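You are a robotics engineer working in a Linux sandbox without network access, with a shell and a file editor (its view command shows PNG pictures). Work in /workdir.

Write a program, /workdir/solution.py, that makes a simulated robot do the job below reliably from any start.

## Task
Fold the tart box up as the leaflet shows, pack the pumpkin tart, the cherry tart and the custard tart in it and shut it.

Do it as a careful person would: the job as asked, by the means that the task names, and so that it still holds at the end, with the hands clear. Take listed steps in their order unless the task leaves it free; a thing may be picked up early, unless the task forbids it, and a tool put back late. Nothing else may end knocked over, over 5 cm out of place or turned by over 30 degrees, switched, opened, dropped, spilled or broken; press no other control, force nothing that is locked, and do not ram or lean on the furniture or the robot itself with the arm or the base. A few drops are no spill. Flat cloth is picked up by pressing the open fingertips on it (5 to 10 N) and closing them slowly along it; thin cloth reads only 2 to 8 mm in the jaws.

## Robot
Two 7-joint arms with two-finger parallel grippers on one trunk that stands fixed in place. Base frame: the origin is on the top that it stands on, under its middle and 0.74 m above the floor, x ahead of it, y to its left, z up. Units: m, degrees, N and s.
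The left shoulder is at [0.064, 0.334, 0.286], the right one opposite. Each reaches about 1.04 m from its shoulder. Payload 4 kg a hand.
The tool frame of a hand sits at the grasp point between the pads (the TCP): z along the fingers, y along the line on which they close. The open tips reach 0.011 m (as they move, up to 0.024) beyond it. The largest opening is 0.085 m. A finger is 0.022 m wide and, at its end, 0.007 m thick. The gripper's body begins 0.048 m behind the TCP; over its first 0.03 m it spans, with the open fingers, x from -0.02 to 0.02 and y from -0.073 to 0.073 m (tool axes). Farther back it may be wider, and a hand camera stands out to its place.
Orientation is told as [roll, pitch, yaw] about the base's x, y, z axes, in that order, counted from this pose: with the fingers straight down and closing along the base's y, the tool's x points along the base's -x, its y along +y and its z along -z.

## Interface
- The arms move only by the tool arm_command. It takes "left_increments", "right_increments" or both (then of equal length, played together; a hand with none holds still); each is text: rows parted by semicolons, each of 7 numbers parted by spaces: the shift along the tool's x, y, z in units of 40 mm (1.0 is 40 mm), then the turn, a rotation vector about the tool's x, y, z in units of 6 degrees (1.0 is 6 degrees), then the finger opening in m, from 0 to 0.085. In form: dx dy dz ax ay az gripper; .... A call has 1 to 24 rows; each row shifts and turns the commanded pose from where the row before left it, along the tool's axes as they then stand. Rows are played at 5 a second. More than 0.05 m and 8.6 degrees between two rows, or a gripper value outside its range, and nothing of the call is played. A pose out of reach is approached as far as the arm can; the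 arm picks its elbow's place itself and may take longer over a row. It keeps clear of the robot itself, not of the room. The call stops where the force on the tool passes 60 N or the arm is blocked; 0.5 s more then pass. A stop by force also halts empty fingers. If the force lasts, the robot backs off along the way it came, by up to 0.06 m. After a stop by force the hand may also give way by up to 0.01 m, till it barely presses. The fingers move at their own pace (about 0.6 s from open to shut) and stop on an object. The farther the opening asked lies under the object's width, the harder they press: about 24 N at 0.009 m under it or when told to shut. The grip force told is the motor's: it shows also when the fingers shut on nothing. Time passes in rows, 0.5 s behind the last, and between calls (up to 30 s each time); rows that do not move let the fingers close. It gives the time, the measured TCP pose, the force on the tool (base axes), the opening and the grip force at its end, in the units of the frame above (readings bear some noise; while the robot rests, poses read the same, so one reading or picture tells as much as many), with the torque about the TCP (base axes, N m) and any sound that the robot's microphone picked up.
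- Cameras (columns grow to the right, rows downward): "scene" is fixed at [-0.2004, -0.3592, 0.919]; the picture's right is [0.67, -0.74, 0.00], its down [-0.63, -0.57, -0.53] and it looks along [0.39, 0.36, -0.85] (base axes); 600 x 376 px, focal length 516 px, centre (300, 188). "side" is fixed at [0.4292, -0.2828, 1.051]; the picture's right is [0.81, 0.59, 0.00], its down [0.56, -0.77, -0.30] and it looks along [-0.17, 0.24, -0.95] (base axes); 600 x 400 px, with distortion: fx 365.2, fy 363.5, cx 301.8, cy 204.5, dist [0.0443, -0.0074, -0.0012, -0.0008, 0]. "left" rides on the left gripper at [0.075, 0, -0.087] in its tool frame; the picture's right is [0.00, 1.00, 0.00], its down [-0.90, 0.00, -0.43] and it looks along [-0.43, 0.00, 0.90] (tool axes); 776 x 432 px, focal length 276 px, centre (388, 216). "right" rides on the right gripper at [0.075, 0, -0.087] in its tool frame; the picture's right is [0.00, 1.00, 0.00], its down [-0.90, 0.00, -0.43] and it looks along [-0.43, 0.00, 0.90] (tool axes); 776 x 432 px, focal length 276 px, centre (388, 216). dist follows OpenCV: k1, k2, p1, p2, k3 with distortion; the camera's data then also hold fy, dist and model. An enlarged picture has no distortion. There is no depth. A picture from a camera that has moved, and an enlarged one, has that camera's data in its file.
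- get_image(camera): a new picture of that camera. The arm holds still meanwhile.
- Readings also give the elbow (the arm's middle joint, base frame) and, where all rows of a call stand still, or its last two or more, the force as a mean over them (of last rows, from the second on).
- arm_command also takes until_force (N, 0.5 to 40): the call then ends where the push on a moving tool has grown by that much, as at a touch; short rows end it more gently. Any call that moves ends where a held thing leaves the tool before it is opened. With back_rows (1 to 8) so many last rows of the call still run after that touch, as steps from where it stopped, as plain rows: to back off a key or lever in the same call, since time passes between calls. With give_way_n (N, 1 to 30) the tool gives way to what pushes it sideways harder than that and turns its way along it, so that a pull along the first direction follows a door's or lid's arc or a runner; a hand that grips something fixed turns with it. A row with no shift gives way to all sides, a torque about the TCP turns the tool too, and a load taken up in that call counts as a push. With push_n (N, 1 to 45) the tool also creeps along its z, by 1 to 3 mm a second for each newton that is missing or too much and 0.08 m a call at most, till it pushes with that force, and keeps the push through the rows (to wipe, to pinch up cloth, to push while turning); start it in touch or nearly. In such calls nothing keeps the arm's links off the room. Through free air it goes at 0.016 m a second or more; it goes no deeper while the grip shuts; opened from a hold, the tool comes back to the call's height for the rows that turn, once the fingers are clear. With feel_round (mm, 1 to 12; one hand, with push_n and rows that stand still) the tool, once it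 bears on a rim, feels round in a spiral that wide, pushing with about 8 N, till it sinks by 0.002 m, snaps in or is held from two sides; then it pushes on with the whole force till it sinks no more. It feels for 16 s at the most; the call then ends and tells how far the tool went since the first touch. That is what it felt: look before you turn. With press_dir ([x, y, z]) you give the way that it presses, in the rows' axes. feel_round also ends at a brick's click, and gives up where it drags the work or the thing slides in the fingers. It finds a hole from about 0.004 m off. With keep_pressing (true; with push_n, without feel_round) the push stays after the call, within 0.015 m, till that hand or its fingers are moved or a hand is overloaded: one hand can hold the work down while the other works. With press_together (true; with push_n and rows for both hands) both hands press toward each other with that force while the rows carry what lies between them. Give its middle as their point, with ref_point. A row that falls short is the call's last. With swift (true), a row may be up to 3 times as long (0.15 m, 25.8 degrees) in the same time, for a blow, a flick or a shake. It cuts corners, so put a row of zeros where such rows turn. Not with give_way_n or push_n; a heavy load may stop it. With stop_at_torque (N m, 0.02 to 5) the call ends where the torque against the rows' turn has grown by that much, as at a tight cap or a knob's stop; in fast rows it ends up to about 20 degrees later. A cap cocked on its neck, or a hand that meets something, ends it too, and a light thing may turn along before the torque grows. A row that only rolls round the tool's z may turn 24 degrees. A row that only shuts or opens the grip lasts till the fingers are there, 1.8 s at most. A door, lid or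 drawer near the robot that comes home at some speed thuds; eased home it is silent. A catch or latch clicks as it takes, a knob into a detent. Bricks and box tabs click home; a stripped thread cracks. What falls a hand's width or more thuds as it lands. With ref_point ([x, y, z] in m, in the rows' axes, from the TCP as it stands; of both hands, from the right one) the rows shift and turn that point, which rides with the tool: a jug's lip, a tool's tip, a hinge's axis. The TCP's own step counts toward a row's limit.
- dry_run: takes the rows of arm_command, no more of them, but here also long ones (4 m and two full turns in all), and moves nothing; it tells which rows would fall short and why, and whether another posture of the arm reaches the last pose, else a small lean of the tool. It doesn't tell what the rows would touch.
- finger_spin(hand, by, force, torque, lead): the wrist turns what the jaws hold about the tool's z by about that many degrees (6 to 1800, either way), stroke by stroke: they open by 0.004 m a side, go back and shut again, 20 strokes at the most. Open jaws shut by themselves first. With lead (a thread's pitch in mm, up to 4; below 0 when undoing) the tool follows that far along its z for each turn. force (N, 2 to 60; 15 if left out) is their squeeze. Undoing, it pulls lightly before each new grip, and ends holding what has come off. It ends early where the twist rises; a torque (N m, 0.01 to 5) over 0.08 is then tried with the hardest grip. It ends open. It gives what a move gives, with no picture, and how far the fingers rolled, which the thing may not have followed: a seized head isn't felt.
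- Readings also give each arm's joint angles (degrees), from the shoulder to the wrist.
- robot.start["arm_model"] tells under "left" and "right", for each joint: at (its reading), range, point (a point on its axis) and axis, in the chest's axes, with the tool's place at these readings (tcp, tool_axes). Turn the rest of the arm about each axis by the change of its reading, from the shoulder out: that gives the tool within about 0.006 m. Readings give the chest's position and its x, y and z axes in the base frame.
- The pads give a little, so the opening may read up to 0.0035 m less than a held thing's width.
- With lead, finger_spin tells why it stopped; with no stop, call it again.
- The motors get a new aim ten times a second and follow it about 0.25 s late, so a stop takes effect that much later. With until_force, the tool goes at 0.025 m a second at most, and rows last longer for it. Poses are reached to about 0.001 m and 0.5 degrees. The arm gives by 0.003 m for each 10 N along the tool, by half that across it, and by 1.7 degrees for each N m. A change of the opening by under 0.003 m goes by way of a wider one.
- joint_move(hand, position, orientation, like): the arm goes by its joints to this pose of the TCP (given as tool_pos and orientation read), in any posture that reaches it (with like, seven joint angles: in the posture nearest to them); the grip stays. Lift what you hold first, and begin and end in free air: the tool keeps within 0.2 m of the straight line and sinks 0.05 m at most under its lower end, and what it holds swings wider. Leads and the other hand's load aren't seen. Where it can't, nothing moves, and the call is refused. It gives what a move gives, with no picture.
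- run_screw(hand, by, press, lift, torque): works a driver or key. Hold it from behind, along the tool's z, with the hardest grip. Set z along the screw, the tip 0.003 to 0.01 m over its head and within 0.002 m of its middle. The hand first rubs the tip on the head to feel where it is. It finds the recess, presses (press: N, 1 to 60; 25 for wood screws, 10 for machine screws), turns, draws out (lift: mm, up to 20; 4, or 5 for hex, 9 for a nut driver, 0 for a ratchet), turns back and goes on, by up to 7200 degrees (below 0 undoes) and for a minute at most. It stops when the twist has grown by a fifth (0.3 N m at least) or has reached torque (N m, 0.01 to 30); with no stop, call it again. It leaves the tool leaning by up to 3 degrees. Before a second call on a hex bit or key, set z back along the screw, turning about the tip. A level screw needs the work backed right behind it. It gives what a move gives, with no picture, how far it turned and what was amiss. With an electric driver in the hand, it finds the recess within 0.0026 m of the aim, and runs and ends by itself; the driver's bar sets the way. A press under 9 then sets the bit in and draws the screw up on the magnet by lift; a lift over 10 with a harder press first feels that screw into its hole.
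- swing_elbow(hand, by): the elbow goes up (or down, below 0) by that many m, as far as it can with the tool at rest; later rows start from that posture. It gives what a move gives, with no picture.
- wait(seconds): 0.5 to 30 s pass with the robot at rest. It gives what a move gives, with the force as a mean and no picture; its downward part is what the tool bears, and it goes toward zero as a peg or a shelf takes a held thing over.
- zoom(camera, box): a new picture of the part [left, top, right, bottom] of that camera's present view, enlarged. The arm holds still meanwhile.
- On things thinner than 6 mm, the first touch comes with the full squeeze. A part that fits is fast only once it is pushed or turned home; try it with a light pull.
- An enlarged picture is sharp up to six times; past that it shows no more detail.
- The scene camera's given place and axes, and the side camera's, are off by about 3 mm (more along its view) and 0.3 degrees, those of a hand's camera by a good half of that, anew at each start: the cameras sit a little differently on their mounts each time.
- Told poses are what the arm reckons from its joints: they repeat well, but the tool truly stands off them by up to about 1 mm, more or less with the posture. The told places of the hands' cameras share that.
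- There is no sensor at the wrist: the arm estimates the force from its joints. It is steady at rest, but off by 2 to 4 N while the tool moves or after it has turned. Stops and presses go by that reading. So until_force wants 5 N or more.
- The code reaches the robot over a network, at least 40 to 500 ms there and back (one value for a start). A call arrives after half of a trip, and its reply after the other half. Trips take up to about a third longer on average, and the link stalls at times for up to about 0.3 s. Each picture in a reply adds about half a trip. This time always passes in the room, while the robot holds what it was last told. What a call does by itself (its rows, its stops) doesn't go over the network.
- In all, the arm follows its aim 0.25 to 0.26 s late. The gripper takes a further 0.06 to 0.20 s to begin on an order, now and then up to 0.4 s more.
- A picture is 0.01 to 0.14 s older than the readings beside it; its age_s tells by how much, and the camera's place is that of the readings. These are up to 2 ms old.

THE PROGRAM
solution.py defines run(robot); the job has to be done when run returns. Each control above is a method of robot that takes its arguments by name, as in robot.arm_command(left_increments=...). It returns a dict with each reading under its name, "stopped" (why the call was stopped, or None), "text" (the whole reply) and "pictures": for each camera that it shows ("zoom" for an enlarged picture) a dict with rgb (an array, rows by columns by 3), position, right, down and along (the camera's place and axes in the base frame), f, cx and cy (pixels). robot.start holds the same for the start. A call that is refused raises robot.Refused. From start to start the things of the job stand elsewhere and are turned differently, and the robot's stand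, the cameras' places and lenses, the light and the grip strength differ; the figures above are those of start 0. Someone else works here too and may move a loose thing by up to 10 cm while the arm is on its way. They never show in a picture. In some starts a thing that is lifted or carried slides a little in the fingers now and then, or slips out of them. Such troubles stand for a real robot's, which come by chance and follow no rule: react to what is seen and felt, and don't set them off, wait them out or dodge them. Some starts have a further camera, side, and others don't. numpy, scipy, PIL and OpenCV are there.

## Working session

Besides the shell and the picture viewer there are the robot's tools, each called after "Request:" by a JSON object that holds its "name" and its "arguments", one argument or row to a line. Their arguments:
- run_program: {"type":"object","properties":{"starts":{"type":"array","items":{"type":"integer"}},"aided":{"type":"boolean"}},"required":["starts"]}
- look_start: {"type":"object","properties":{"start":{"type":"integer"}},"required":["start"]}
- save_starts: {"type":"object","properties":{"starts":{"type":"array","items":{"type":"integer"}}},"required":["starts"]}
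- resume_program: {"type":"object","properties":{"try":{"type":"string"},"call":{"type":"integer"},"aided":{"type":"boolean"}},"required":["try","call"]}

Start 0 reads:
time: 0.0
left_tool_pos: [0.3759, 0.0282, 0.2786]
left_orientation: [-0.1, -0.1, 0.0]
left_force: [0.0, 0.0, 0.0]
left_torque: [0.0, 0.0, 0.0]
left_grip_width: 0.0853
left_finger_force: 0.0
left_joint angles: [41.8, 19.0, -2.4, 88.7, 0.9, 72.2, 135.6]
left_elbow: [0.166, 0.243, 0.684]
right_tool_pos: [0.446, -0.3108, 0.2343]
right_orientation: [0.0, 0.0, 0.0]
right_force: [0.0, 0.0, 0.0]
right_torque: [0.0, 0.0, 0.0]
right_grip_width: 0.0853
right_finger_force: 0.0
right_joint angles: [-34.4, 22.5, -50.6, 101.9, 19.1, 64.7, 157.7]
right_elbow: [0.1851, -0.4252, 0.676]
chest position: [-0.0, -0.0002, 0.2857]
chest axes: [[1.0, -0.0002, 0.0], [0.0002, 1.0, 0.0], [0.0, 0.0, 1.0]]
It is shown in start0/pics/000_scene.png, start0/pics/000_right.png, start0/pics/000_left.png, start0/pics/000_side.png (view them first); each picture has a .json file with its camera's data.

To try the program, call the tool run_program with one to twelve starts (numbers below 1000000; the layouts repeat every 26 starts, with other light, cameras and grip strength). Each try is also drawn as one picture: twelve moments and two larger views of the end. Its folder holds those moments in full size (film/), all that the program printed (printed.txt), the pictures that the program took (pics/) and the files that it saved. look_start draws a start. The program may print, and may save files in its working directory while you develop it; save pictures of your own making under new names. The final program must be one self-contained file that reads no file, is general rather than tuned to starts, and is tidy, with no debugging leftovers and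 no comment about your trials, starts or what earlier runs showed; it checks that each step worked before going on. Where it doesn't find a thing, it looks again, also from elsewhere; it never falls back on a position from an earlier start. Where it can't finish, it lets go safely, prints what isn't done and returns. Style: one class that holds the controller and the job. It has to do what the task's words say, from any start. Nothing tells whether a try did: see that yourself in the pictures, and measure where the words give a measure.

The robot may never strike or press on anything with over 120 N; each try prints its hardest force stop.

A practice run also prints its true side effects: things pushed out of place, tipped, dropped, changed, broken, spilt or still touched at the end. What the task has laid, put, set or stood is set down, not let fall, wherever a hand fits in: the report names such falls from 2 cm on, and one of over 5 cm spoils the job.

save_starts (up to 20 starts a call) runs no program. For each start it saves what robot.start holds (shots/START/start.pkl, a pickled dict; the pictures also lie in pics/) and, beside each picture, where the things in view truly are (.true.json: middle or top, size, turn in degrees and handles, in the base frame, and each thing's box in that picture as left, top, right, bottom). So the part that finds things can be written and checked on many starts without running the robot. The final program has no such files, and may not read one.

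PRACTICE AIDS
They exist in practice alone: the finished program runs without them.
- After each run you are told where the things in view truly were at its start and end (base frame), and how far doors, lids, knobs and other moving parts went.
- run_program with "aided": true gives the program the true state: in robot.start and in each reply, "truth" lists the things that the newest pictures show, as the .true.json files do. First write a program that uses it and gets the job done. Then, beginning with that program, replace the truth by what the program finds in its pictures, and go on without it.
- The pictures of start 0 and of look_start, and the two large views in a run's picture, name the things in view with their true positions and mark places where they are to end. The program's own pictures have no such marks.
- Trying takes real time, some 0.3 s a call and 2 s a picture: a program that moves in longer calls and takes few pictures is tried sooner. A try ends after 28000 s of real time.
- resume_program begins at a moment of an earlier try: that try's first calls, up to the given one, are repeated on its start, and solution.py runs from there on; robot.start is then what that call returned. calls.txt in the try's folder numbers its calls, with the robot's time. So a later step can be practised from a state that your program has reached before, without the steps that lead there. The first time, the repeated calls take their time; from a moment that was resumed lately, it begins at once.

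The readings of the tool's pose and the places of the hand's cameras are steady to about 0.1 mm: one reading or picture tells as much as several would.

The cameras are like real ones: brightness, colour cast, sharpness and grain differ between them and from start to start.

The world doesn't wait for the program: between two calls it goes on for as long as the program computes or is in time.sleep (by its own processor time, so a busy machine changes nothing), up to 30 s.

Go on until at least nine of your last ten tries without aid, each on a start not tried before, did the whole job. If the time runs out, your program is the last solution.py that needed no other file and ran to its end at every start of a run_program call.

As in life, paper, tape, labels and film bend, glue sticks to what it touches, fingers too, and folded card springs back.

```bash
cd /workdir; ls -laR . | head -50; cat start0/pics/*.json; nproc; free -g; python3 -V
```

```text
.:
total 16
drwxr-xr-x  4 agent agent 4096 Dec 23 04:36 .
drwxr-xr-x 22 root  root  4096 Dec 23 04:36 ..
drwxr-xr-x  2 agent agent 4096 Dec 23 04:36 pics
drwxr-xr-x  3 agent agent 4096 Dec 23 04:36 start0

./pics:
total 8
drwxr-xr-x 2 agent agent 4096 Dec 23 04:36 .
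drwxr-xr-x 4 agent agent 4096 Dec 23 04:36 ..

./start0:
total 12
drwxr-xr-x 3 agent agent 4096 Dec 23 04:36 .
drwxr-xr-x 4 agent agent 4096 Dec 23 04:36 ..
drwxr-xr-x 2 agent agent 4096 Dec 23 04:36 pics

./start0/pics:
total 1696
drwxr-xr-x 2 agent agent   4096 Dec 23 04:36 .
drwxr-xr-x 3 agent agent   4096 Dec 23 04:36 ..
-rw-r--r-- 1 agent agent    197 Jan  1  1970 000_left.json
-rw-r--r-- 1 agent agent 515973 Jan  1  1970 000_left.png
-rw-r--r-- 1 agent agent    198 Jan  1  1970 000_right.json
-rw-r--r-- 1 agent agent 432467 Jan  1  1970 000_right.png
-rw-r--r-- 1 agent agent    197 Jan  1  1970 000_scene.json
-rw-r--r-- 1 agent agent 379326 Jan  1  1970 000_scene.png
-rw-r--r-- 1 agent agent    276 Jan  1  1970 000_side.json
-rw-r--r-- 1 agent agent 380338 Jan  1  1970 000_side.png
{"position": [0.2999, 0.0283, 0.3652], "right": [0.0012, 1.0, -0.0018], "down": [0.9012, -0.0003, 0.4334], "along": [0.4334, -0.0022, -0.9012], "f": 275.7, "cx": 388.0, "cy": 216.0, "age_s": 0.092}{"position": [0.3714, -0.3103, 0.3211], "right": [0.0008, 1.0, -0.0011], "down": [0.9022, -0.0003, 0.4313], "along": [0.4313, -0.0014, -0.9022], "f": 275.7, "cx": 388.0, "cy": 216.0, "age_s": 0.103}{"position": [-0.2004, -0.3592, 0.919], "right": [0.672, -0.7406, 0.0], "down": [-0.6266, -0.5685, -0.5331], "along": [0.3948, 0.3582, -0.846], "f": 516.5, "cx": 300.0, "cy": 188.0, "age_s": 0.082}{"position": [0.4292, -0.2828, 1.051], "right": [0.8088, 0.5881, 0.0], "down": [0.5614, -0.7722, -0.2975], "along": [-0.175, 0.2406, -0.9547], "f": 365.2, "cx": 301.8, "cy": 204.5, "fy": 363.5, "dist": [0.0443, -0.0074, -0.0012, -0.0008, 0], "model": "radial", "age_s": 0.091}2
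               total        used        free      shared  buff/cache   available
Mem:               3           0           3           0           0           3
Swap:              0           0           0
Python 3.13.15
```

View /workdir/start0/pics/000_scene.png

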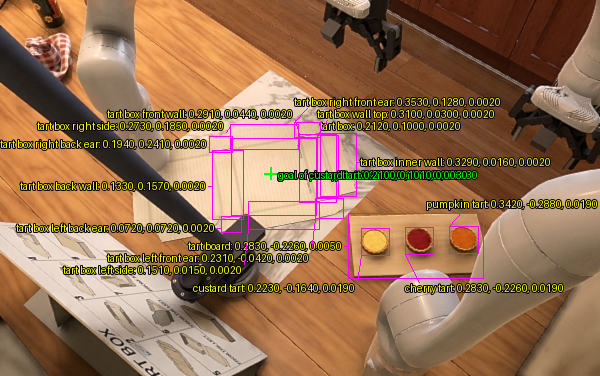

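View /workdir/start0/pics/000_right.png

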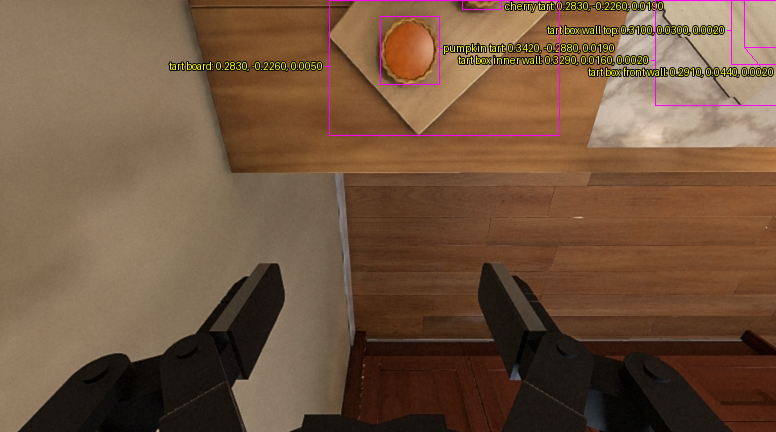

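View /workdir/start0/pics/000_left.png

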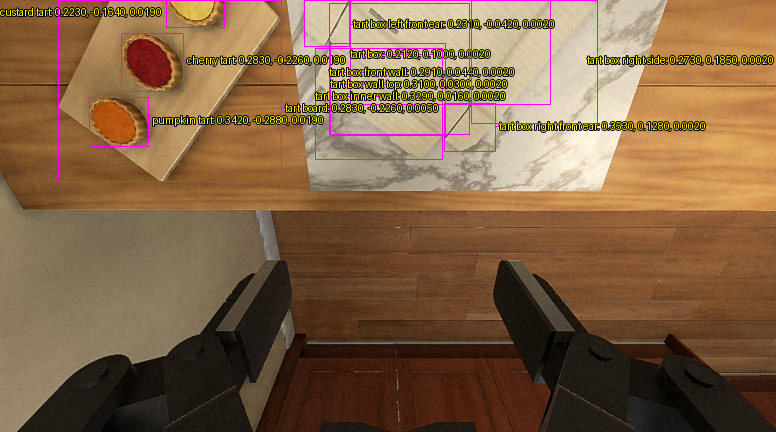

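View /workdir/start0/pics/000_side.png

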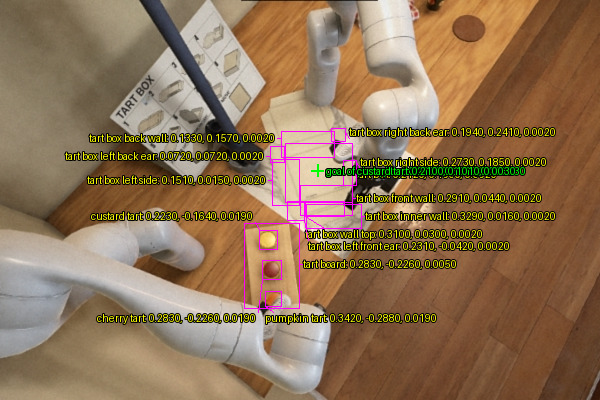

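Request:
{"name": "save_starts", "arguments": {
  "starts": [0,1,2,3,4,5,6,7,8,9,10,11,12]
}}

```text
shots/0: start.pkl, pics/000_scene.true.json, pics/000_right.true.json, pics/000_left.true.json, pics/000_side.true.json
shots/1: start.pkl, pics/000_scene.true.json, pics/000_right.true.json, pics/000_left.true.json, pics/000_side.true.json
shots/2: start.pkl, pics/000_scene.true.json, pics/000_right.true.json, pics/000_left.true.json, pics/000_side.true.json
shots/3: start.pkl, pics/000_scene.true.json, pics/000_right.true.json, pics/000_left.true.json, pics/000_side.true.json
shots/4: start.pkl, pics/000_scene.true.json, pics/000_right.true.json, pics/000_left.true.json, pics/000_side.true.json
shots/5: start.pkl, pics/000_scene.true.json, pics/000_right.true.json, pics/000_left.true.json, pics/000_side.true.json
shots/6: start.pkl, pics/000_scene.true.json, pics/000_right.true.json, pics/000_left.true.json, pics/000_side.true.json
shots/7: start.pkl, pics/000_scene.true.json, pics/000_right.true.json, pics/000_left.true.json, pics/000_side.true.json
shots/8: start.pkl, pics/000_scene.true.json, pics/000_right.true.json, pics/000_left.true.json, pics/000_side.true.json
shots/9: start.pkl, pics/000_scene.true.json, pics/000_right.true.json, pics/000_left.true.json, pics/000_side.true.json
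shots/10: start.pkl, pics/000_scene.true.json, pics/000_right.true.json, pics/000_left.true.json, pics/000_side.true.json
shots/11: start.pkl, pics/000_scene.true.json, pics/000_right.true.json, pics/000_left.true.json, pics/000_side.true.json
shots/12: start.pkl, pics/000_scene.true.json, pics/000_right.true.json, pics/000_left.true.json, pics/000_side.true.json
```

Request:
{"name": "save_starts", "arguments": {
  "starts": [13,14,15,16,17,18,19,20,21,22,23,24,25]
}}

```text
shots/13: start.pkl, pics/000_scene.true.json, pics/000_right.true.json, pics/000_left.true.json, pics/000_side.true.json
shots/14: start.pkl, pics/000_scene.true.json, pics/000_right.true.json, pics/000_left.true.json, pics/000_side.true.json
shots/15: start.pkl, pics/000_scene.true.json, pics/000_right.true.json, pics/000_left.true.json, pics/000_side.true.json
shots/16: start.pkl, pics/000_scene.true.json, pics/000_right.true.json, pics/000_left.true.json, pics/000_side.true.json
shots/17: start.pkl, pics/000_scene.true.json, pics/000_right.true.json, pics/000_left.true.json, pics/000_side.true.json
shots/18: start.pkl, pics/000_scene.true.json, pics/000_right.true.json, pics/000_left.true.json, pics/000_side.true.json
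shots/19: start.pkl, pics/000_scene.true.json, pics/000_right.true.json, pics/000_left.true.json, pics/000_side.true.json
shots/20: start.pkl, pics/000_scene.true.json, pics/000_right.true.json, pics/000_left.true.json, pics/000_side.true.json
shots/21: start.pkl, pics/000_scene.true.json, pics/000_right.true.json, pics/000_left.true.json, pics/000_side.true.json
shots/22: start.pkl, pics/000_scene.true.json, pics/000_right.true.json, pics/000_left.true.json, pics/000_side.true.json
shots/23: start.pkl, pics/000_scene.true.json, pics/000_right.true.json, pics/000_left.true.json, pics/000_side.true.json
shots/24: start.pkl, pics/000_scene.true.json, pics/000_right.true.json, pics/000_left.true.json, pics/000_side.true.json
shots/25: start.pkl, pics/000_scene.true.json, pics/000_right.true.json, pics/000_left.true.json, pics/000_side.true.json
```

```bash
cd /workdir; ls shots/0 shots/0/pics; cat shots/0/pics/000_scene.true.json; python3 -c "
import pickle
d=pickle.load(open('shots/0/start.pkl','rb'))
for k,v in d.items():
    if k!='pictures': print(k, ':', v)
print({k:{kk:(vv if kk!='rgb' else vv.shape) for kk,vv in v.items()} for k,v in d['pictures'].items()})
"
```

```text
shots/0:
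pics
start.pkl

shots/0/pics:
000_left.json
000_left.png
000_left.true.json
000_right.json
000_right.png
000_right.true.json
000_scene.json
000_scene.png
000_scene.true.json
000_side.json
000_side.png
000_side.true.json
{"time_s": 0.0, "things": [{"name": "tart box", "centre": [0.212, 0.1, 0.002], "size": [0.168, 0.153, 0.003], "yaw": 54.0, "tilt": 0, "foot_top_z": [0.0, 0.003], "box": [231, 138, 316, 215]}, {"name": "pumpkin tart", "centre": [0.342, -0.288, 0.019], "size": [0.053, 0.053, 0.018], "yaw": 44.0, "tilt": 0, "foot_top_z": [0.01, 0.028], "box": [449, 226, 478, 253]}, {"name": "tart box inside", "top": [0.21, 0.101, 0.003], "size": [0.141, 0.116], "yaw": 54.0}, {"name": "cherry tart", "centre": [0.283, -0.226, 0.019], "size": [0.053, 0.053, 0.018], "yaw": 44.0, "tilt": 0, "foot_top_z": [0.01, 0.028], "box": [405, 227, 433, 254]}, {"name": "custard tart", "centre": [0.223, -0.164, 0.019], "size": [0.053, 0.053, 0.018], "yaw": 44.0, "tilt": 0, "foot_top_z": [0.01, 0.028], "box": [361, 228, 389, 255]}, {"name": "tart box inner wall", "centre": [0.329, 0.016, 0.002], "handles": [[0.339, 0.009, 0.002]], "moves": "turns", "axis": [-0.58, -0.81, 0.0], "pivot": [0.313, 0.028, 0.002], "now": 0.0, "shut_open": [90.0, 0.0], "box": [320, 133, 356, 196]}, {"name": "tart box wall top", "centre": [0.31, 0.03, 0.002], "moves": "turns", "axis": [-0.58, -0.81, 0.0], "pivot": [0.307, 0.032, 0.002], "now": -0.0, "shut_open": [90.0, 0.0], "box": [317, 135, 338, 197]}, {"name": "tart box front wall", "centre": [0.291, 0.044, 0.002], "moves": "turns", "axis": [-0.58, -0.81, 0.0], "pivot": [0.274, 0.056, 0.002], "now": -0.0, "shut_open": [90.0, 0.0], "box": [299, 134, 336, 202]}, {"name": "tart board", "centre": [0.283, -0.226, 0.005], "size": [0.13, 0.26, 0.01], "yaw": 44.0, "tilt":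 0, "foot_top_z": [0.0, 0.01], "box": [348, 213, 483, 278]}, {"name": "tart box right front ear", "centre": [0.353, 0.128, 0.002], "handles": [[0.366, 0.113, 0.002]], "moves": "turns", "axis": [-0.58, -0.81, 0.0], "pivot": [0.332, 0.143, 0.002], "now": -0.0, "shut_open": [90.0, 0.0], "box": [294, 122, 320, 137]}, {"name": "tart box left front ear", "centre": [0.231, -0.042, 0.002], "handles": [[0.252, -0.047, 0.002]], "moves": "turns", "axis": [-0.58, -0.81, 0.0], "pivot": [0.21, -0.028, 0.002], "now": -0.0, "shut_open": [90.0, 0.0], "box": [315, 198, 343, 218]}, {"name": "tart box right side", "centre": [0.273, 0.185, 0.002], "moves": "turns", "axis": [0.81, -0.58, 0.0], "pivot": [0.26, 0.169, 0.002], "now": 0.0, "shut_open": [90.0, 0.0], "box": [230, 124, 298, 149]}, {"name": "tart box left side", "centre": [0.151, 0.015, 0.002], "moves": "turns", "axis": [-0.81, 0.58, 0.0], "pivot": [0.163, 0.032, 0.002], "now": 0.0, "shut_open": [90.0, 0.0], "box": [248, 201, 319, 229]}, {"name": "tart box back wall", "centre": [0.133, 0.157, 0.002], "moves": "turns", "axis": [0.58, 0.81, 0.0], "pivot": [0.149, 0.145, 0.002], "now": -0.0, "shut_open": [90.0, 0.0], "box": [212, 150, 243, 219]}, {"name": "tart box right back ear", "centre": [0.194, 0.241, 0.002], "handles": [[0.177, 0.248, 0.002]], "moves": "turns", "axis": [0.58, 0.81, 0.0], "pivot": [0.213, 0.228, 0.002], "now": 0.0, "shut_open": [90.0, 0.0], "box": [209, 136, 232, 152]}, {"name": "tart box left back ear", "centre": [0.072, 0.072, 0.002], "handles": [[0.063, 0.088, 0.002]], "moves": "turns", "axis": [0.58, 0.81, 0.0], "pivot": [0.091, 0.057, 0.002], "now": 0.0, "shut_open": [90.0, 0.0], "box": [221, 216, 241, 232]}]}stopped : None
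text : time: 0.0
left_tool_pos: [0.3759, 0.0282, 0.2786]
left_orientation: [-0.1, -0.1, 0.0]
left_force: [0.0, 0.0, 0.0]
left_torque: [0.0, 0.0, 0.0]
left_grip_width: 0.0853
left_finger_force: 0.0
left_joint angles: [41.8, 19.0, -2.4, 88.7, 0.9, 72.2, 135.6]
left_elbow: [0.166, 0.243, 0.684]
right_tool_pos: [0.446, -0.3108, 0.2343]
right_orientation: [0.0, 0.0, 0.0]
right_force: [0.0, 0.0, 0.0]
right_torque: [0.0, 0.0, 0.0]
right_grip_width: 0.0853
right_finger_force: 0.0
right_joint angles: [-34.4, 22.5, -50.6, 101.9, 19.1, 64.7, 157.7]
right_elbow: [0.1851, -0.4252, 0.676]
chest position: [-0.0, -0.0002, 0.2857]
chest axes: [[1.0, -0.0002, 0.0], [0.0002, 1.0, 0.0], [0.0, 0.0, 1.0]]
time : 0.0
left_tool_pos : [0.3759, 0.0282, 0.2786]
left_orientation : [-0.1, -0.1, 0.0]
left_force : [0.0, 0.0, 0.0]
left_torque : [0.0, 0.0, 0.0]
left_grip_width : 0.0853
left_finger_force : 0.0
left_joint angles : [41.8, 19.0, -2.4, 88.7, 0.9, 72.2, 135.6]
left_elbow : [0.166, 0.243, 0.684]
right_tool_pos : [0.446, -0.3108, 0.2343]
right_orientation : [0.0, 0.0, 0.0]
right_force : [0.0, 0.0, 0.0]
right_torque : [0.0, 0.0, 0.0]
right_grip_width : 0.0853
right_finger_force : 0.0
right_joint angles : [-34.4, 22.5, -50.6, 101.9, 19.1, 64.7, 157.7]
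right_elbow : [0.1851, -0.4252, 0.676]
chest position : [-0.0, -0.0002, 0.2857]
chest axes : [[1.0, -0.0002, 0.0], [0.0002, 1.0, 0.0], [0.0, 0.0, 1.0]]
arm_model : {'left': {'at': [41.82, 19.03, -2.4, 88.7, 0.87, 72.15, 135.64], 'range': [[-175.0, 175.0], [-126.0, 126.0], [-175.0, 175.0], [2.0, 145.0], [-175.0, 175.0], [-117.0, 117.0], [-175.0, 175.0]], 'point': [[0.06, 0.33, -0.1283], [0.0636, 0.334, 0.0], [0.119, 0.293, 0.1989], [0.1656, 0.2427, 0.3979], [0.3032, 0.0994, 0.3346], [0.3753, 0.0287, 0.3023], [0.3755, 0.0284, 0.1349]], 'axis': [[0.0, 0.0, -1.0], [0.6668, 0.7453, 0.0], [0.243, -0.2174, 0.9453], [0.6957, 0.7182, -0.0137], [0.6813, -0.6658, -0.3042], [0.6991, 0.715, 0.0008], [0.0023, -0.0011, -1.0]], 'slides': [False, False, False, False, False, False, False], 'tcp': [0.3759, 0.0282, -0.0072], 'tool_axes': [[-1.0, -0.0001, -0.0023], [-0.0001, 1.0, -0.0011], [0.0023, -0.0011, -1.0]]}, 'right': {'at': [-34.44, 22.48, -50.6, 101.87, 19.11, 64.68, 157.66], 'range': [[-175.0, 175.0], [-126.0, 126.0], [-175.0, 175.0], [2.0, 145.0], [-175.0, 175.0], [-117.0, 117.0], [-175.0, 175.0]], 'point': [[0.06, -0.33, -0.1283], [0.057, -0.3344, 0.0], [0.1197, -0.3852, 0.1944], [0.1846, -0.4248, 0.3907], [0.3574, -0.3473, 0.3034], [0.4459, -0.3107, 0.2581], [0.4459, -0.3106, 0.0907]], 'axis': [[0.0, 0.0, 1.0], [0.5656, 0.8247, 0.0], [-0.3154, 0.2163, -0.924], [-0.2298, 0.9273, 0.2955], [-0.8362, -0.3435, 0.4276], [-0.3802, 0.9249, -0.0004], [-0.0002, 0.0004, 1.0]], 'slides': [False, False, False, False, False, False, False], 'tcp': [0.4459, -0.3107, -0.0514], 'tool_axes': [[-1.0, -0.0001, -0.0002], [-0.0001, 1.0, -0.0004], [0.0002, -0.0004, -1.0]]}}
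{'scene': {'position': array([-0.2004, -0.3592,  0.919 ]), 'right': array([ 0.672 , -0.7406,  0.    ]), 'down': array([-0.6266, -0.5685, -0.5331]), 'along': array([ 0.3948,  0.3582, -0.846 ]), 'f': 516.5, 'cx': 300.0, 'cy': 188.0, 'age_s': 0.082, 'rgb': (376, 600, 3)}, 'right': {'position': array([ 0.3714, -0.3103,  0.3211]), 'right': array([ 8.0e-04,  1.0e+00, -1.1e-03]), 'down': array([ 9.022e-01, -3.000e-04,  4.313e-01]), 'along': array([ 0.4313, -0.0014, -0.9022]), 'f': 275.7, 'cx': 388.0, 'cy': 216.0, 'age_s': 0.103, 'rgb': (432, 776, 3)}, 'left': {'position': array([0.2999, 0.0283, 0.3652]), 'right': array([ 0.0012,  1.    , -0.0018]), 'down': array([ 9.012e-01, -3.000e-04,  4.334e-01]), 'along': array([ 0.4334, -0.0022, -0.9012]), 'f': 275.7, 'cx': 388.0, 'cy': 216.0, 'age_s': 0.092, 'rgb': (432, 776, 3)}, 'side': {'position': array([ 0.4292, -0.2828,  1.051 ]), 'right': array([0.8088, 0.5881, 0.    ]), 'down': array([ 0.5614, -0.7722, -0.2975]), 'along': array([-0.175 ,  0.2406, -0.9547]), 'f': 365.2, 'cx': 301.8, 'cy': 204.5, 'fy': 363.5, 'dist': array([ 0.0443, -0.0074, -0.0012, -0.0008,  0.    ]), 'model': 'radial', 'age_s': 0.091, 'rgb': (400, 600, 3)}}
```

```bash
cd /workdir; mkdir -p tools; cat > tools/summ.py <<'E'
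import json,pickle,glob,numpy as np
from PIL import Image
for s in range(26):
    T={}
    for f in glob.glob(f'shots/{s}/pics/*.true.json'):
        for t in json.load(open(f))['things']: T[t['name']]=t
    d=pickle.load(open(f'shots/{s}/start.pkl','rb'))
    b=T['tart box']; 
    print(s,'box',b['centre'],b['size'],b['yaw'],'in',T['tart box inside']['size'],'| board',T['tart board']['centre'][:2],T['tart board']['yaw'], '|',[ (n[:4],T[n]['centre'][:2],T[n]['size'][0],T[n]['size'][2]) for n in T if n.endswith(' tart')], list(d['pictures']), [n for n in T if not n.startswith('tart') and not n.endswith(' tart')])
ims=[Image.fromarray(pickle.load(open(f'shots/{s}/start.pkl','rb'))['pictures']['scene']['rgb']) for s in range(26)]
print([i.size for i in ims])
for k in range(3):
    W=Image.new('RGB',(1800,376*3))
    for j,im in enumerate(ims[k*9:k*9+9]): W.paste(im,((j%3)*600,(j//3)*376))
    W.save(f'pics/scenes{k}.png')
E
python3 tools/summ.py
```

```text
0 box [0.212, 0.1, 0.002] [0.168, 0.153, 0.003] 54.0 in [0.141, 0.116] | board [0.283, -0.226] 44.0 | [('pump', [0.342, -0.288], 0.053, 0.018), ('cher', [0.283, -0.226], 0.053, 0.018), ('cust', [0.223, -0.164], 0.053, 0.018)] ['scene', 'right', 'left', 'side'] []
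1 box [0.124, 0.177, 0.002] [0.168, 0.153, 0.003] -169.0 in [0.141, 0.116] | board [0.258, 0.471] -4.0 | [('pump', [0.252, 0.385], 0.053, 0.018), ('cher', [0.258, 0.471], 0.053, 0.018), ('cust', [0.265, 0.556], 0.053, 0.018)] ['scene', 'right', 'left', 'side'] []Traceback (most recent call last):
  File "/workdir/tools/summ.py", line 9, in <module>
    print(s,'box',b['centre'],b['size'],b['yaw'],'in',T['tart box inside']['size'],'| board',T['tart board']['centre'][:2],T['tart board']['yaw'], '|',[ (n[:4],T[n]['centre'][:2],T[n]['size'][0],T[n]['size'][2]) for n in T if n.endswith(' tart')], list(d['pictures']), [n for n in T if not n.startswith('tart') and not n.endswith(' tart')])
                                                                                             ~^^^^^^^^^^^^^^
KeyError: 'tart board'
```

View /workdir/pics/scenes0.png

```text
The path /workdir/pics/scenes0.png does not exist. Please provide a valid path.
```

```bash
cd /workdir; sed -i "s/T\['tart board'\]\['centre'\]\[:2\],T\['tart board'\]\['yaw'\]/T.get('tart board',{}).get('centre'),T.get('tart board',{}).get('yaw')/" tools/summ.py; python3 tools/summ.py
```

```text
0 box [0.212, 0.1, 0.002] [0.168, 0.153, 0.003] 54.0 in [0.141, 0.116] | board [0.283, -0.226, 0.005] 44.0 | [('pump', [0.342, -0.288], 0.053, 0.018), ('cher', [0.283, -0.226], 0.053, 0.018), ('cust', [0.223, -0.164], 0.053, 0.018)] ['scene', 'right', 'left', 'side'] []
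1 box [0.124, 0.177, 0.002] [0.168, 0.153, 0.003] -169.0 in [0.141, 0.116] | board [0.258, 0.471, 0.005] -4.0 | [('pump', [0.252, 0.385], 0.053, 0.018), ('cher', [0.258, 0.471], 0.053, 0.018), ('cust', [0.265, 0.556], 0.053, 0.018)] ['scene', 'right', 'left', 'side'] []
2 box [0.243, 0.115, 0.002] [0.168, 0.153, 0.003] 48.0 in [0.141, 0.116] | board None None | [('pump', [0.316, -0.194], 0.053, 0.018), ('cher', [0.231, -0.179], 0.053, 0.018), ('cust', [0.147, -0.165], 0.053, 0.018)] ['scene', 'right', 'left', 'side'] []
3 box [0.151, 0.157, 0.002] [0.168, 0.153, 0.003] 126.0 in [0.141, 0.116] | board [0.247, -0.237, 0.005] -180.0 | [('pump', [0.247, -0.151], 0.053, 0.018), ('cher', [0.247, -0.237], 0.053, 0.018), ('cust', [0.248, -0.323], 0.053, 0.018)] ['scene', 'right', 'left', 'side'] []
4 box [0.184, -0.11, 0.002] [0.168, 0.153, 0.003] 132.0 in [0.141, 0.116] | board [0.197, -0.555, 0.005] 92.0 | [('pump', [0.283, -0.552], 0.053, 0.018), ('cher', [0.197, -0.555], 0.053, 0.018), ('cust', [0.111, -0.559], 0.053, 0.018)] ['scene', 'right', 'left', 'side'] []
5 box [0.319, 0.124, 0.002] [0.168, 0.153, 0.003] 72.0 in [0.141, 0.116] | board [0.298, -0.116, 0.005] 75.0 | [('pump', [0.381, -0.138], 0.053, 0.018), ('cher', [0.298, -0.116], 0.053, 0.018), ('cust', [0.215, -0.093], 0.053, 0.018)] ['scene', 'right', 'left', 'side'] []
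6 box [0.185, 0.147, 0.002] [0.168, 0.153, 0.003] 48.0 in [0.141, 0.116] | board [0.148, -0.155, 0.005] 76.0 | [('pump', [0.232, -0.176], 0.053, 0.018), ('cher', [0.148, -0.155], 0.053, 0.018), ('cust', [0.065, -0.134], 0.053, 0.018)] ['scene', 'right', 'left', 'side'] []
7 box [0.114, 0.179, 0.002] [0.168, 0.153, 0.003] -132.0 in [0.141, 0.116] | board [0.375, 0.425, 0.005] -63.0 | [('pump', [0.299, 0.386], 0.053, 0.018), ('cher', [0.375, 0.425], 0.053, 0.018), ('cust', [0.452, 0.464], 0.053, 0.018)] ['scene', 'right', 'left', 'side'] []
8 box [0.186, -0.139, 0.002] [0.168, 0.153, 0.003] 154.0 in [0.141, 0.116] | board [0.193, 0.179, 0.005] -3.0 | [('pump', [0.188, 0.093], 0.053, 0.018), ('cher', [0.193, 0.179], 0.053, 0.018), ('cust', [0.197, 0.265], 0.053, 0.018)] ['scene', 'right', 'left', 'side'] []
9 box [0.201, 0.089, 0.002] [0.168, 0.153, 0.003] 67.0 in [0.141, 0.116] | board [0.227, -0.254, 0.005] 6.0 | [('pump', [0.236, -0.339], 0.053, 0.018), ('cher', [0.227, -0.254], 0.053, 0.018), ('cust', [0.218, -0.168], 0.053, 0.018)] ['scene', 'right', 'left', 'side'] []
10 box [0.189, 0.095, 0.002] [0.168, 0.153, 0.003] 94.0 in [0.141, 0.116] | board [0.222, -0.207, 0.005] -8.0 | [('pump', [0.21, -0.292], 0.053, 0.018), ('cher', [0.222, -0.207], 0.053, 0.018), ('cust', [0.234, -0.122], 0.053, 0.018)] ['scene', 'right', 'left', 'side'] []
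11 box [0.2, 0.135, 0.002] [0.168, 0.153, 0.003] 27.0 in [0.141, 0.116] | board [0.235, -0.151, 0.005] -91.0 | [('pump', [0.149, -0.149], 0.053, 0.018), ('cher', [0.235, -0.151], 0.053, 0.018), ('cust', [0.321, -0.152], 0.053, 0.018)] ['scene', 'right', 'left', 'side'] []
12 box [0.31, 0.092, 0.002] [0.168, 0.153, 0.003] 112.0 in [0.141, 0.116] | board None None | [('pump', [0.293, -0.184], 0.053, 0.018), ('cher', [0.208, -0.19], 0.053, 0.018), ('cust', [0.122, -0.195], 0.053, 0.018)] ['scene', 'right', 'left', 'side'] []
13 box [0.158, 0.158, 0.002] [0.168, 0.153, 0.003] 125.0 in [0.141, 0.116] | board [0.306, -0.161, 0.005] 6.0 | [('pump', [0.315, -0.247], 0.053, 0.018), ('cher', [0.306, -0.161], 0.053, 0.018), ('cust', [0.297, -0.076], 0.053, 0.018)] ['scene', 'right', 'left', 'side'] []
14 box [0.204, 0.159, 0.002] [0.168, 0.153, 0.003] 35.0 in [0.141, 0.116] | board [0.238, -0.164, 0.005] -171.0 | [('pump', [0.225, -0.079], 0.053, 0.018), ('cher', [0.238, -0.164], 0.053, 0.018), ('cust', [0.251, -0.249], 0.053, 0.018)] ['scene', 'right', 'left', 'side'] []
15 box [0.103, -0.159, 0.002] [0.168, 0.153, 0.003] -91.0 in [0.141, 0.116] | board [0.185, 0.171, 0.005] 0.0 | [('pump', [0.185, 0.085], 0.053, 0.018), ('cher', [0.185, 0.171], 0.053, 0.018), ('cust', [0.185, 0.257], 0.053, 0.018)] ['scene', 'right', 'left', 'side'] []
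16 box [0.255, 0.086, 0.002] [0.168, 0.153, 0.003] 95.0 in [0.141, 0.116] | board [0.261, -0.209, 0.005] -48.0 | [('pump', [0.197, -0.267], 0.053, 0.018), ('cher', [0.261, -0.209], 0.053, 0.018), ('cust', [0.325, -0.152], 0.053, 0.018)] ['scene', 'right', 'left', 'side'] []
17 box [0.173, 0.166, 0.002] [0.168, 0.153, 0.003] 95.0 in [0.141, 0.116] | board [0.379, 0.379, 0.005] -164.0 | [('pump', [0.355, 0.462], 0.053, 0.018), ('cher', [0.379, 0.379], 0.053, 0.018), ('cust', [0.403, 0.297], 0.053, 0.018)] ['scene', 'right', 'left', 'side'] []
18 box [0.235, 0.137, 0.002] [0.168, 0.153, 0.003] 65.0 in [0.141, 0.116] | board [0.257, -0.176, 0.005] 147.0 | [('pump', [0.304, -0.104], 0.053, 0.018), ('cher', [0.257, -0.176], 0.053, 0.018), ('cust', [0.21, -0.248], 0.053, 0.018)] ['scene', 'right', 'left', 'side'] []
19 box [0.207, 0.198, 0.002] [0.168, 0.153, 0.003] 148.0 in [0.141, 0.116] | board [0.381, 0.499, 0.005] 102.0 | [('pump', [0.465, 0.518], 0.053, 0.018), ('cher', [0.381, 0.499], 0.053, 0.018), ('cust', [0.297, 0.481], 0.053, 0.018)] ['scene', 'right', 'left', 'side'] []
20 box [0.114, 0.134, 0.002] [0.168, 0.153, 0.003] 149.0 in [0.141, 0.116] | board [0.38, 0.448, 0.005] 15.0 | [('pump', [0.402, 0.364], 0.053, 0.018), ('cher', [0.38, 0.448], 0.053, 0.018), ('cust', [0.359, 0.531], 0.053, 0.018)] ['scene', 'right', 'left', 'side'] []
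21 box [0.285, 0.164, 0.002] [0.168, 0.153, 0.003] 54.0 in [0.141, 0.116] | board [0.343, -0.244, 0.005] -165.0 | [('pump', [0.32, -0.161], 0.053, 0.018), ('cher', [0.343, -0.244], 0.053, 0.018), ('cust', [0.366, -0.327], 0.053, 0.018)] ['scene', 'right', 'left', 'side'] []
22 box [0.172, 0.139, 0.002] [0.168, 0.153, 0.003] 79.0 in [0.141, 0.116] | board [0.406, -0.112, 0.005] 28.0 | [('pump', [0.446, -0.188], 0.053, 0.018), ('cher', [0.406, -0.112], 0.053, 0.018), ('cust', [0.365, -0.036], 0.053, 0.018)] ['scene', 'right', 'left', 'side'] []
23 box [0.204, 0.154, 0.002] [0.168, 0.153, 0.003] 20.0 in [0.141, 0.116] | board [0.175, -0.192, 0.005] -83.0 | [('pump', [0.09, -0.201], 0.053, 0.018), ('cher', [0.175, -0.192], 0.053, 0.018), ('cust', [0.261, -0.182], 0.053, 0.018)] ['scene', 'right', 'left', 'side'] []
24 box [0.153, 0.198, 0.002] [0.168, 0.153, 0.003] -146.0 in [0.141, 0.116] | board [0.403, 0.393, 0.005] 156.0 | [('pump', [0.438, 0.472], 0.053, 0.018), ('cher', [0.403, 0.393], 0.053, 0.018), ('cust', [0.368, 0.315], 0.053, 0.018)] ['scene', 'right', 'left', 'side'] []
25 box [0.209, 0.102, 0.002] [0.168, 0.153, 0.003] -34.0 in [0.141, 0.116] | board [0.303, -0.308, 0.005] -124.0 | [('pump', [0.232, -0.26], 0.053, 0.018), ('cher', [0.303, -0.308], 0.053, 0.018), ('cust', [0.374, -0.356], 0.053, 0.018)] ['scene', 'right', 'left', 'side'] []
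[(600, 376), (600, 376), (600, 376), (600, 376), (600, 376), (600, 376), (600, 376), (600, 376), (600, 376), (600, 376), (600, 376), (600, 376), (600, 376), (600, 376), (600, 376), (600, 376), (600, 376), (600, 376), (600, 376), (600, 376), (600, 376), (600, 376), (600, 376), (600, 376), (600, 376), (600, 376)]
```

View /workdir/pics/scenes0.png

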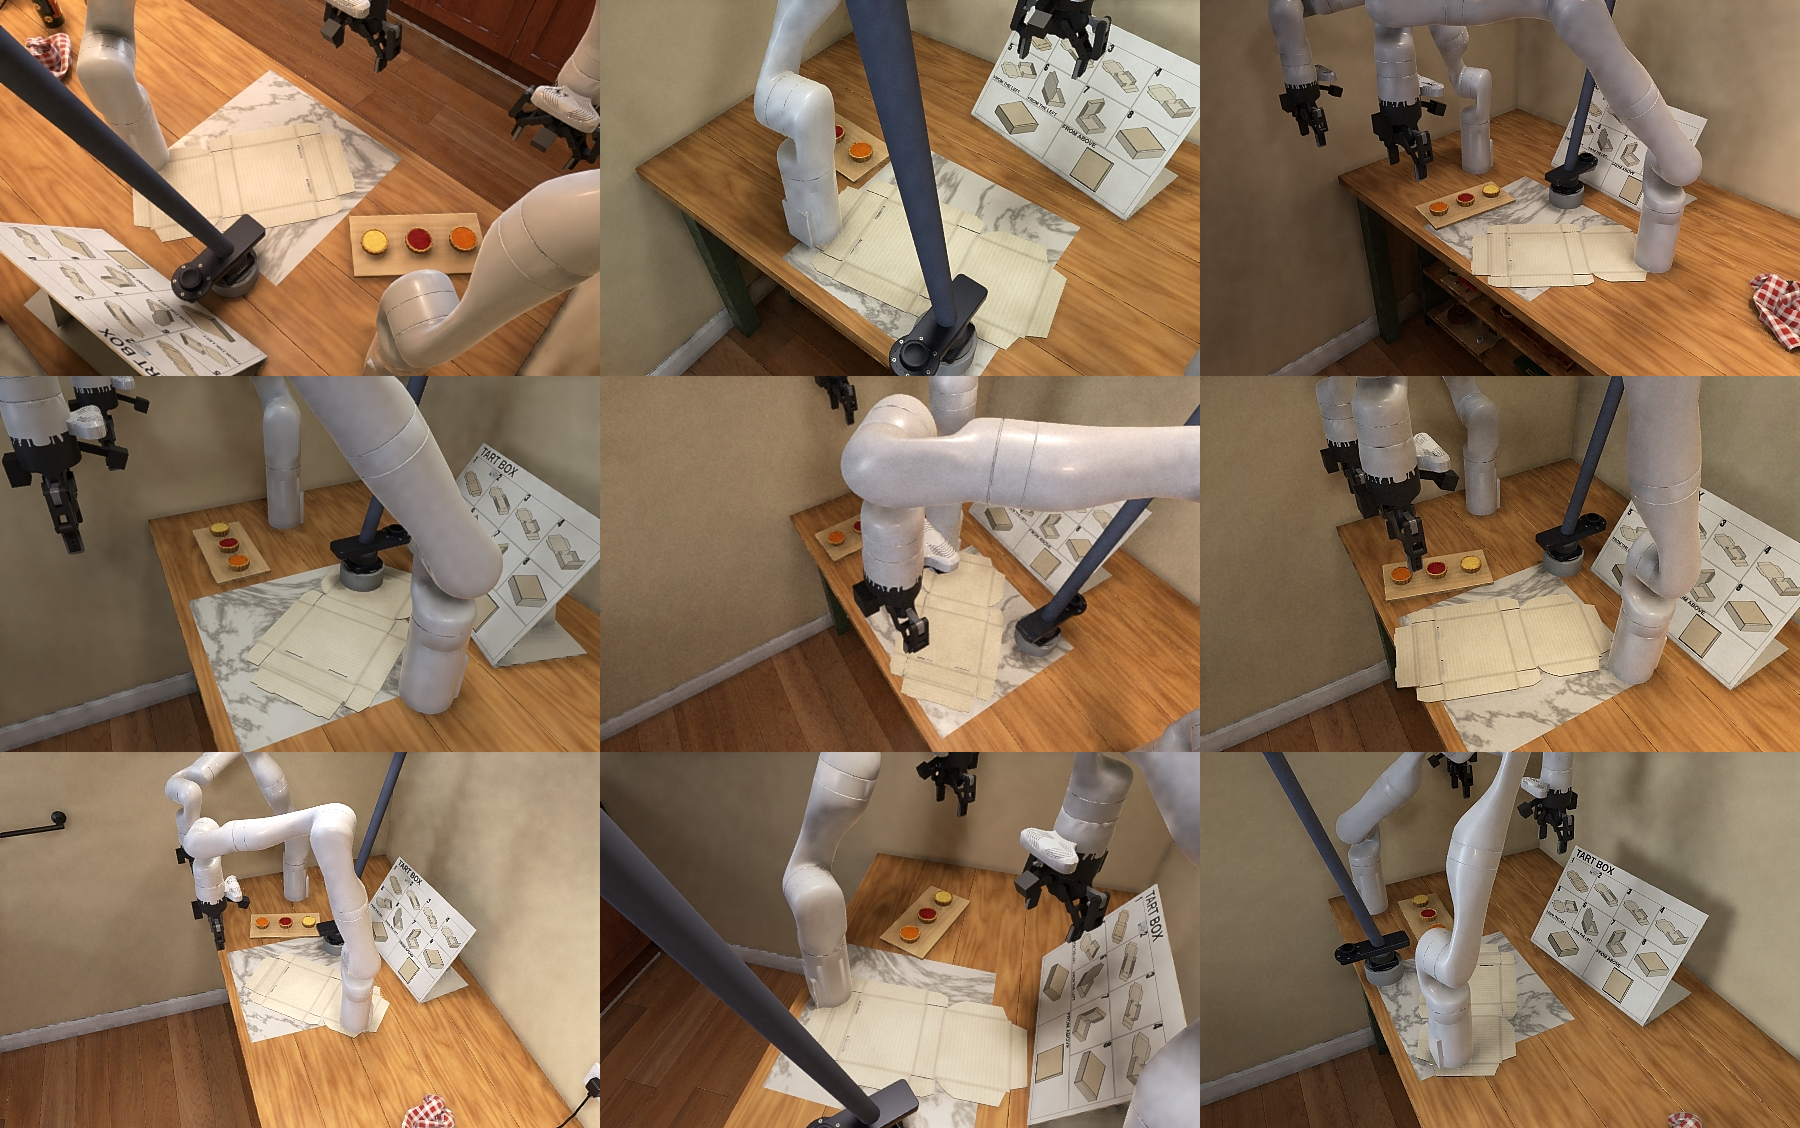

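View /workdir/pics/scenes1.png

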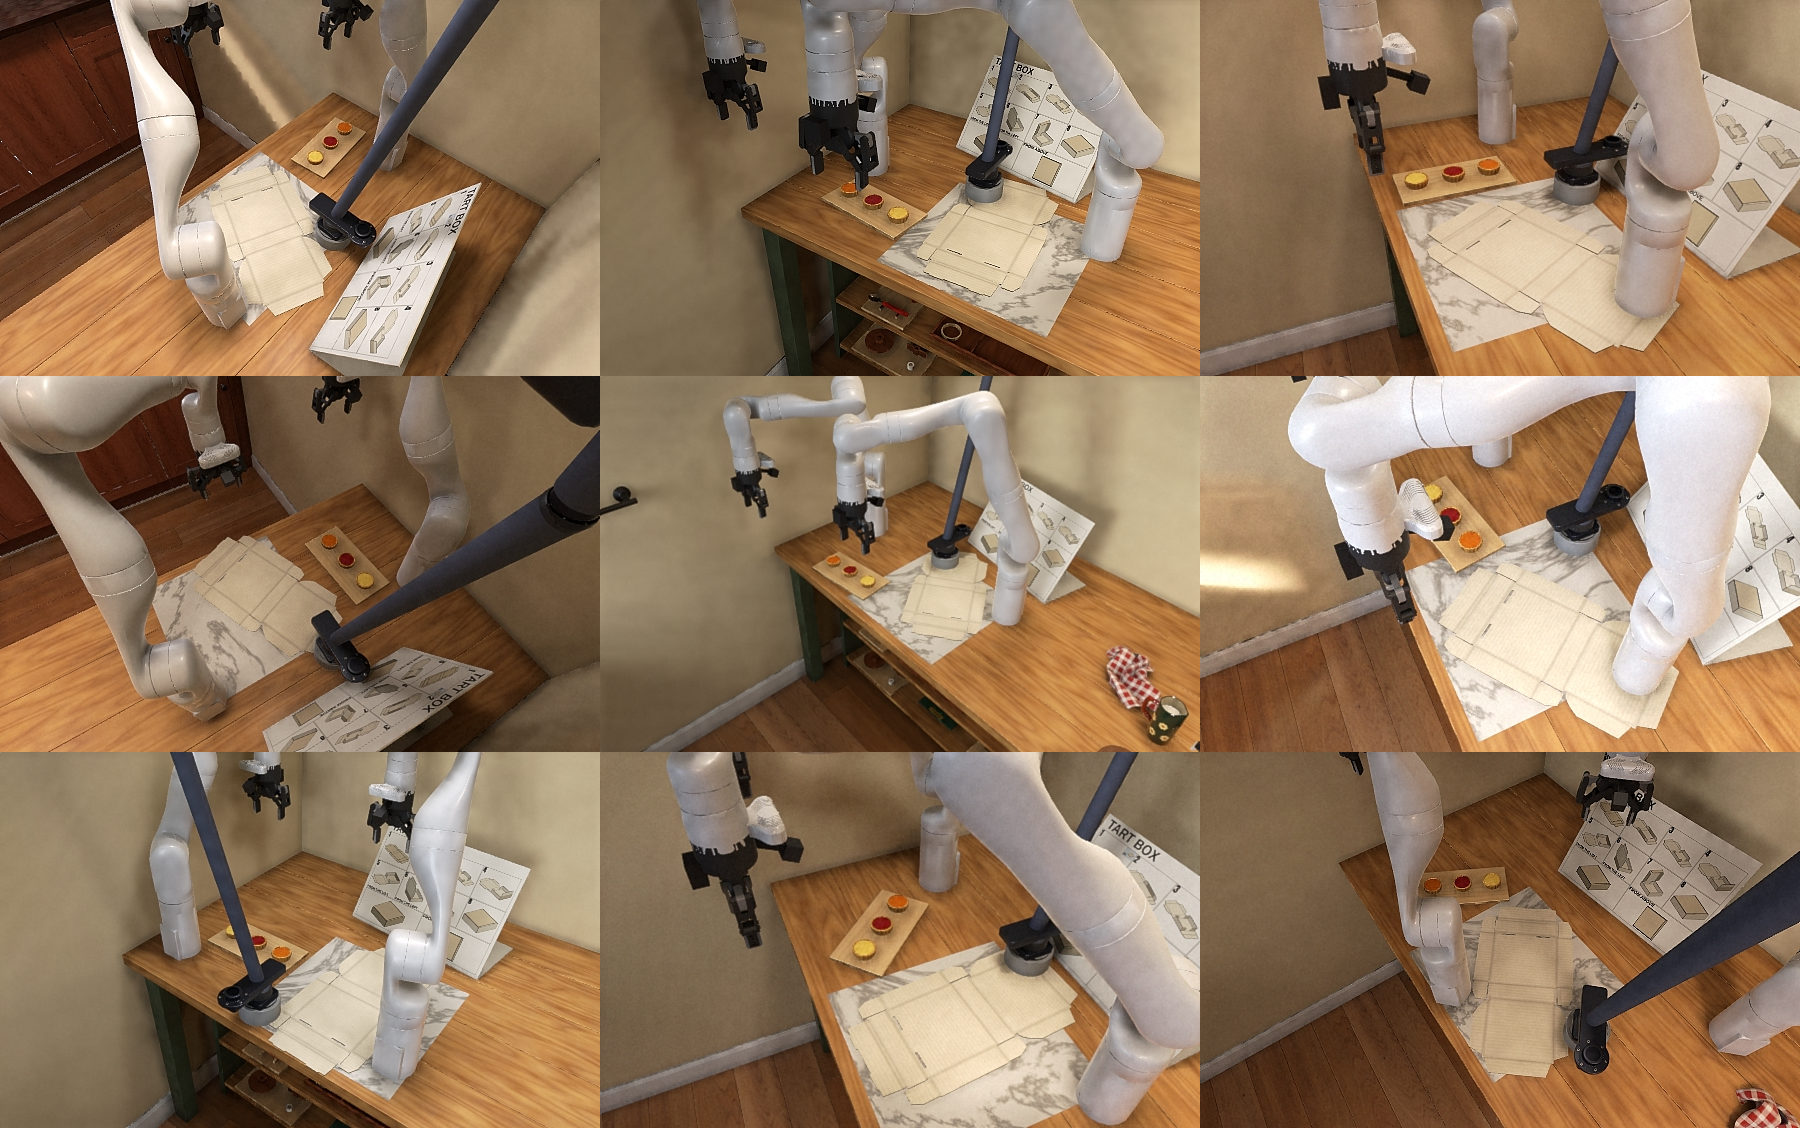

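View /workdir/pics/scenes2.png

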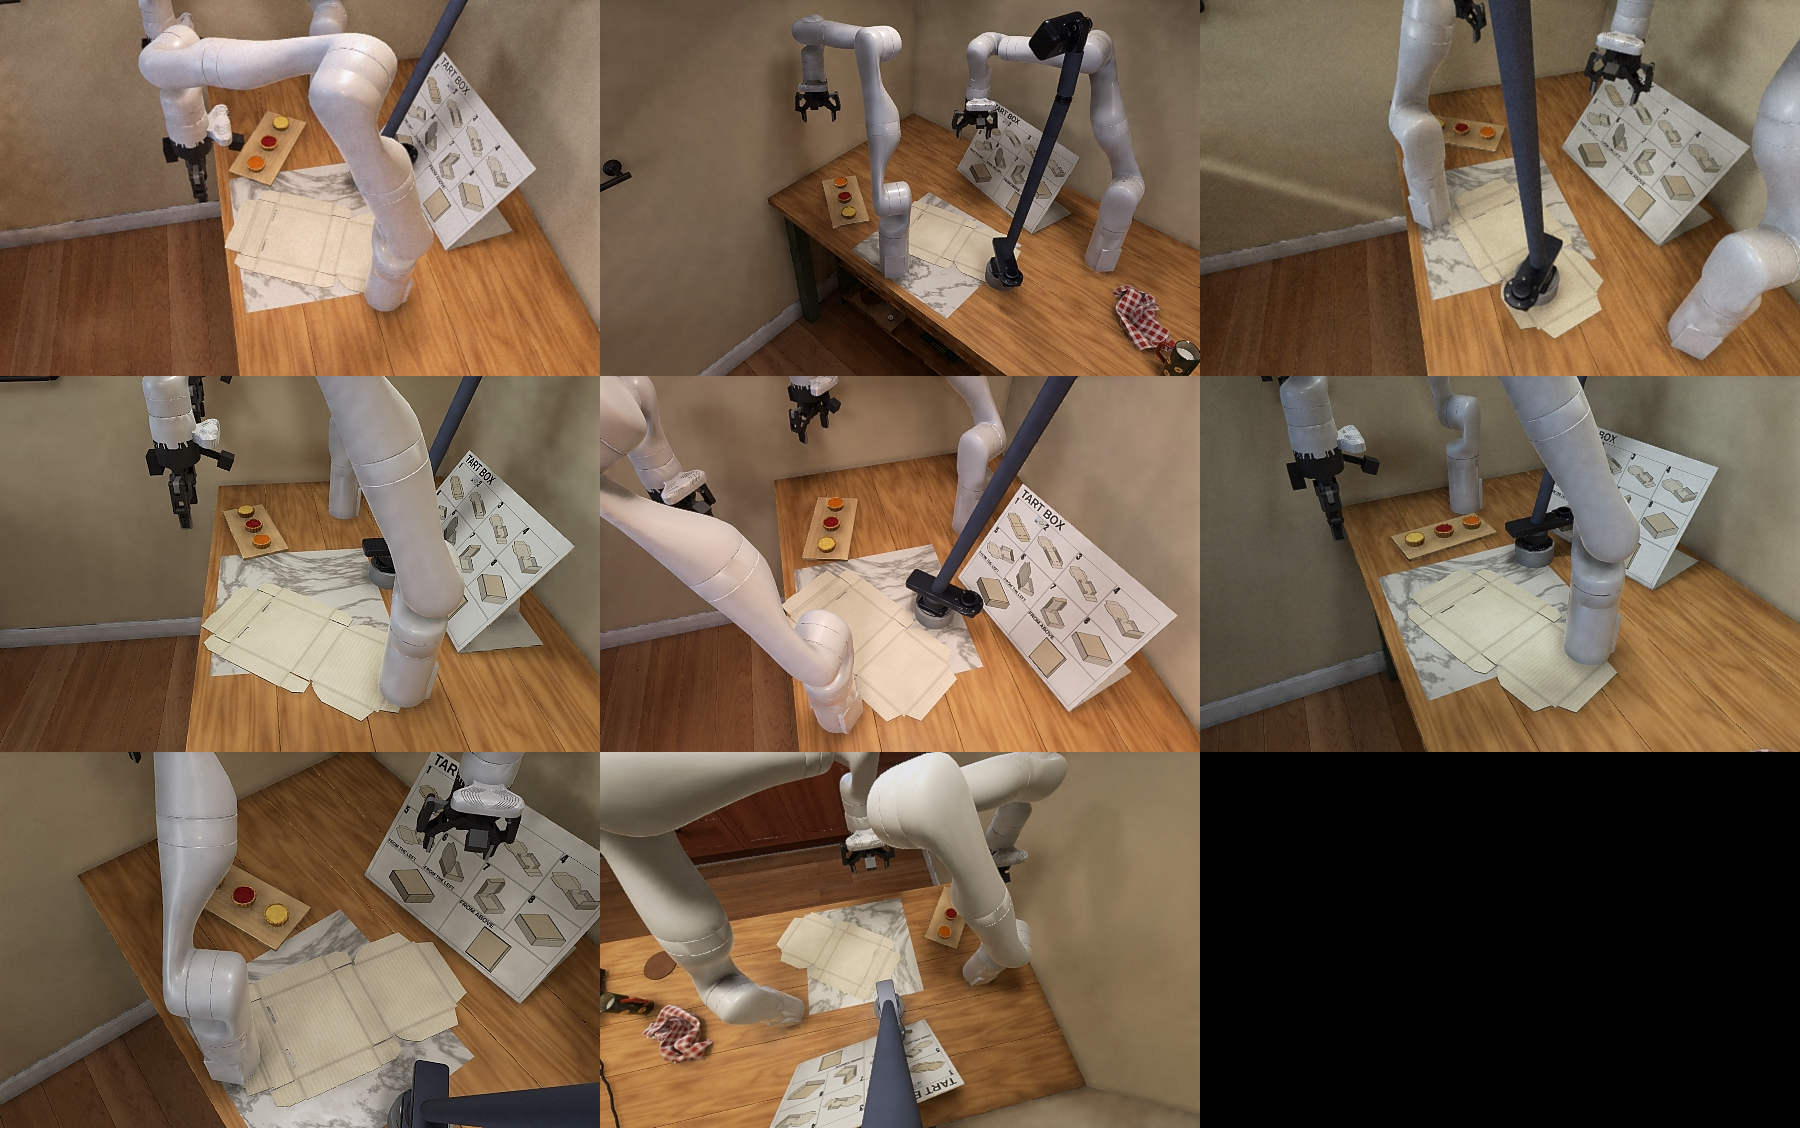

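```bash
cd /workdir; cat > solution.py <<'E'
import numpy as np
from PIL import Image
def run(robot):
    for i,b in enumerate([[380,0,600,220],[390,40,500,140],[480,40,600,140],[390,100,520,200],[470,110,600,220]]):
        r=robot.zoom(camera='scene',box=b)
        print(r['text'])
        print({k:(v if k!='rgb' else v.shape) for k,v in r['pictures']['zoom'].items()})
    print([m for m in dir(robot) if not m.startswith('_')])
    print(robot.start.get('truth'))
E
```

```text
(no output)
```

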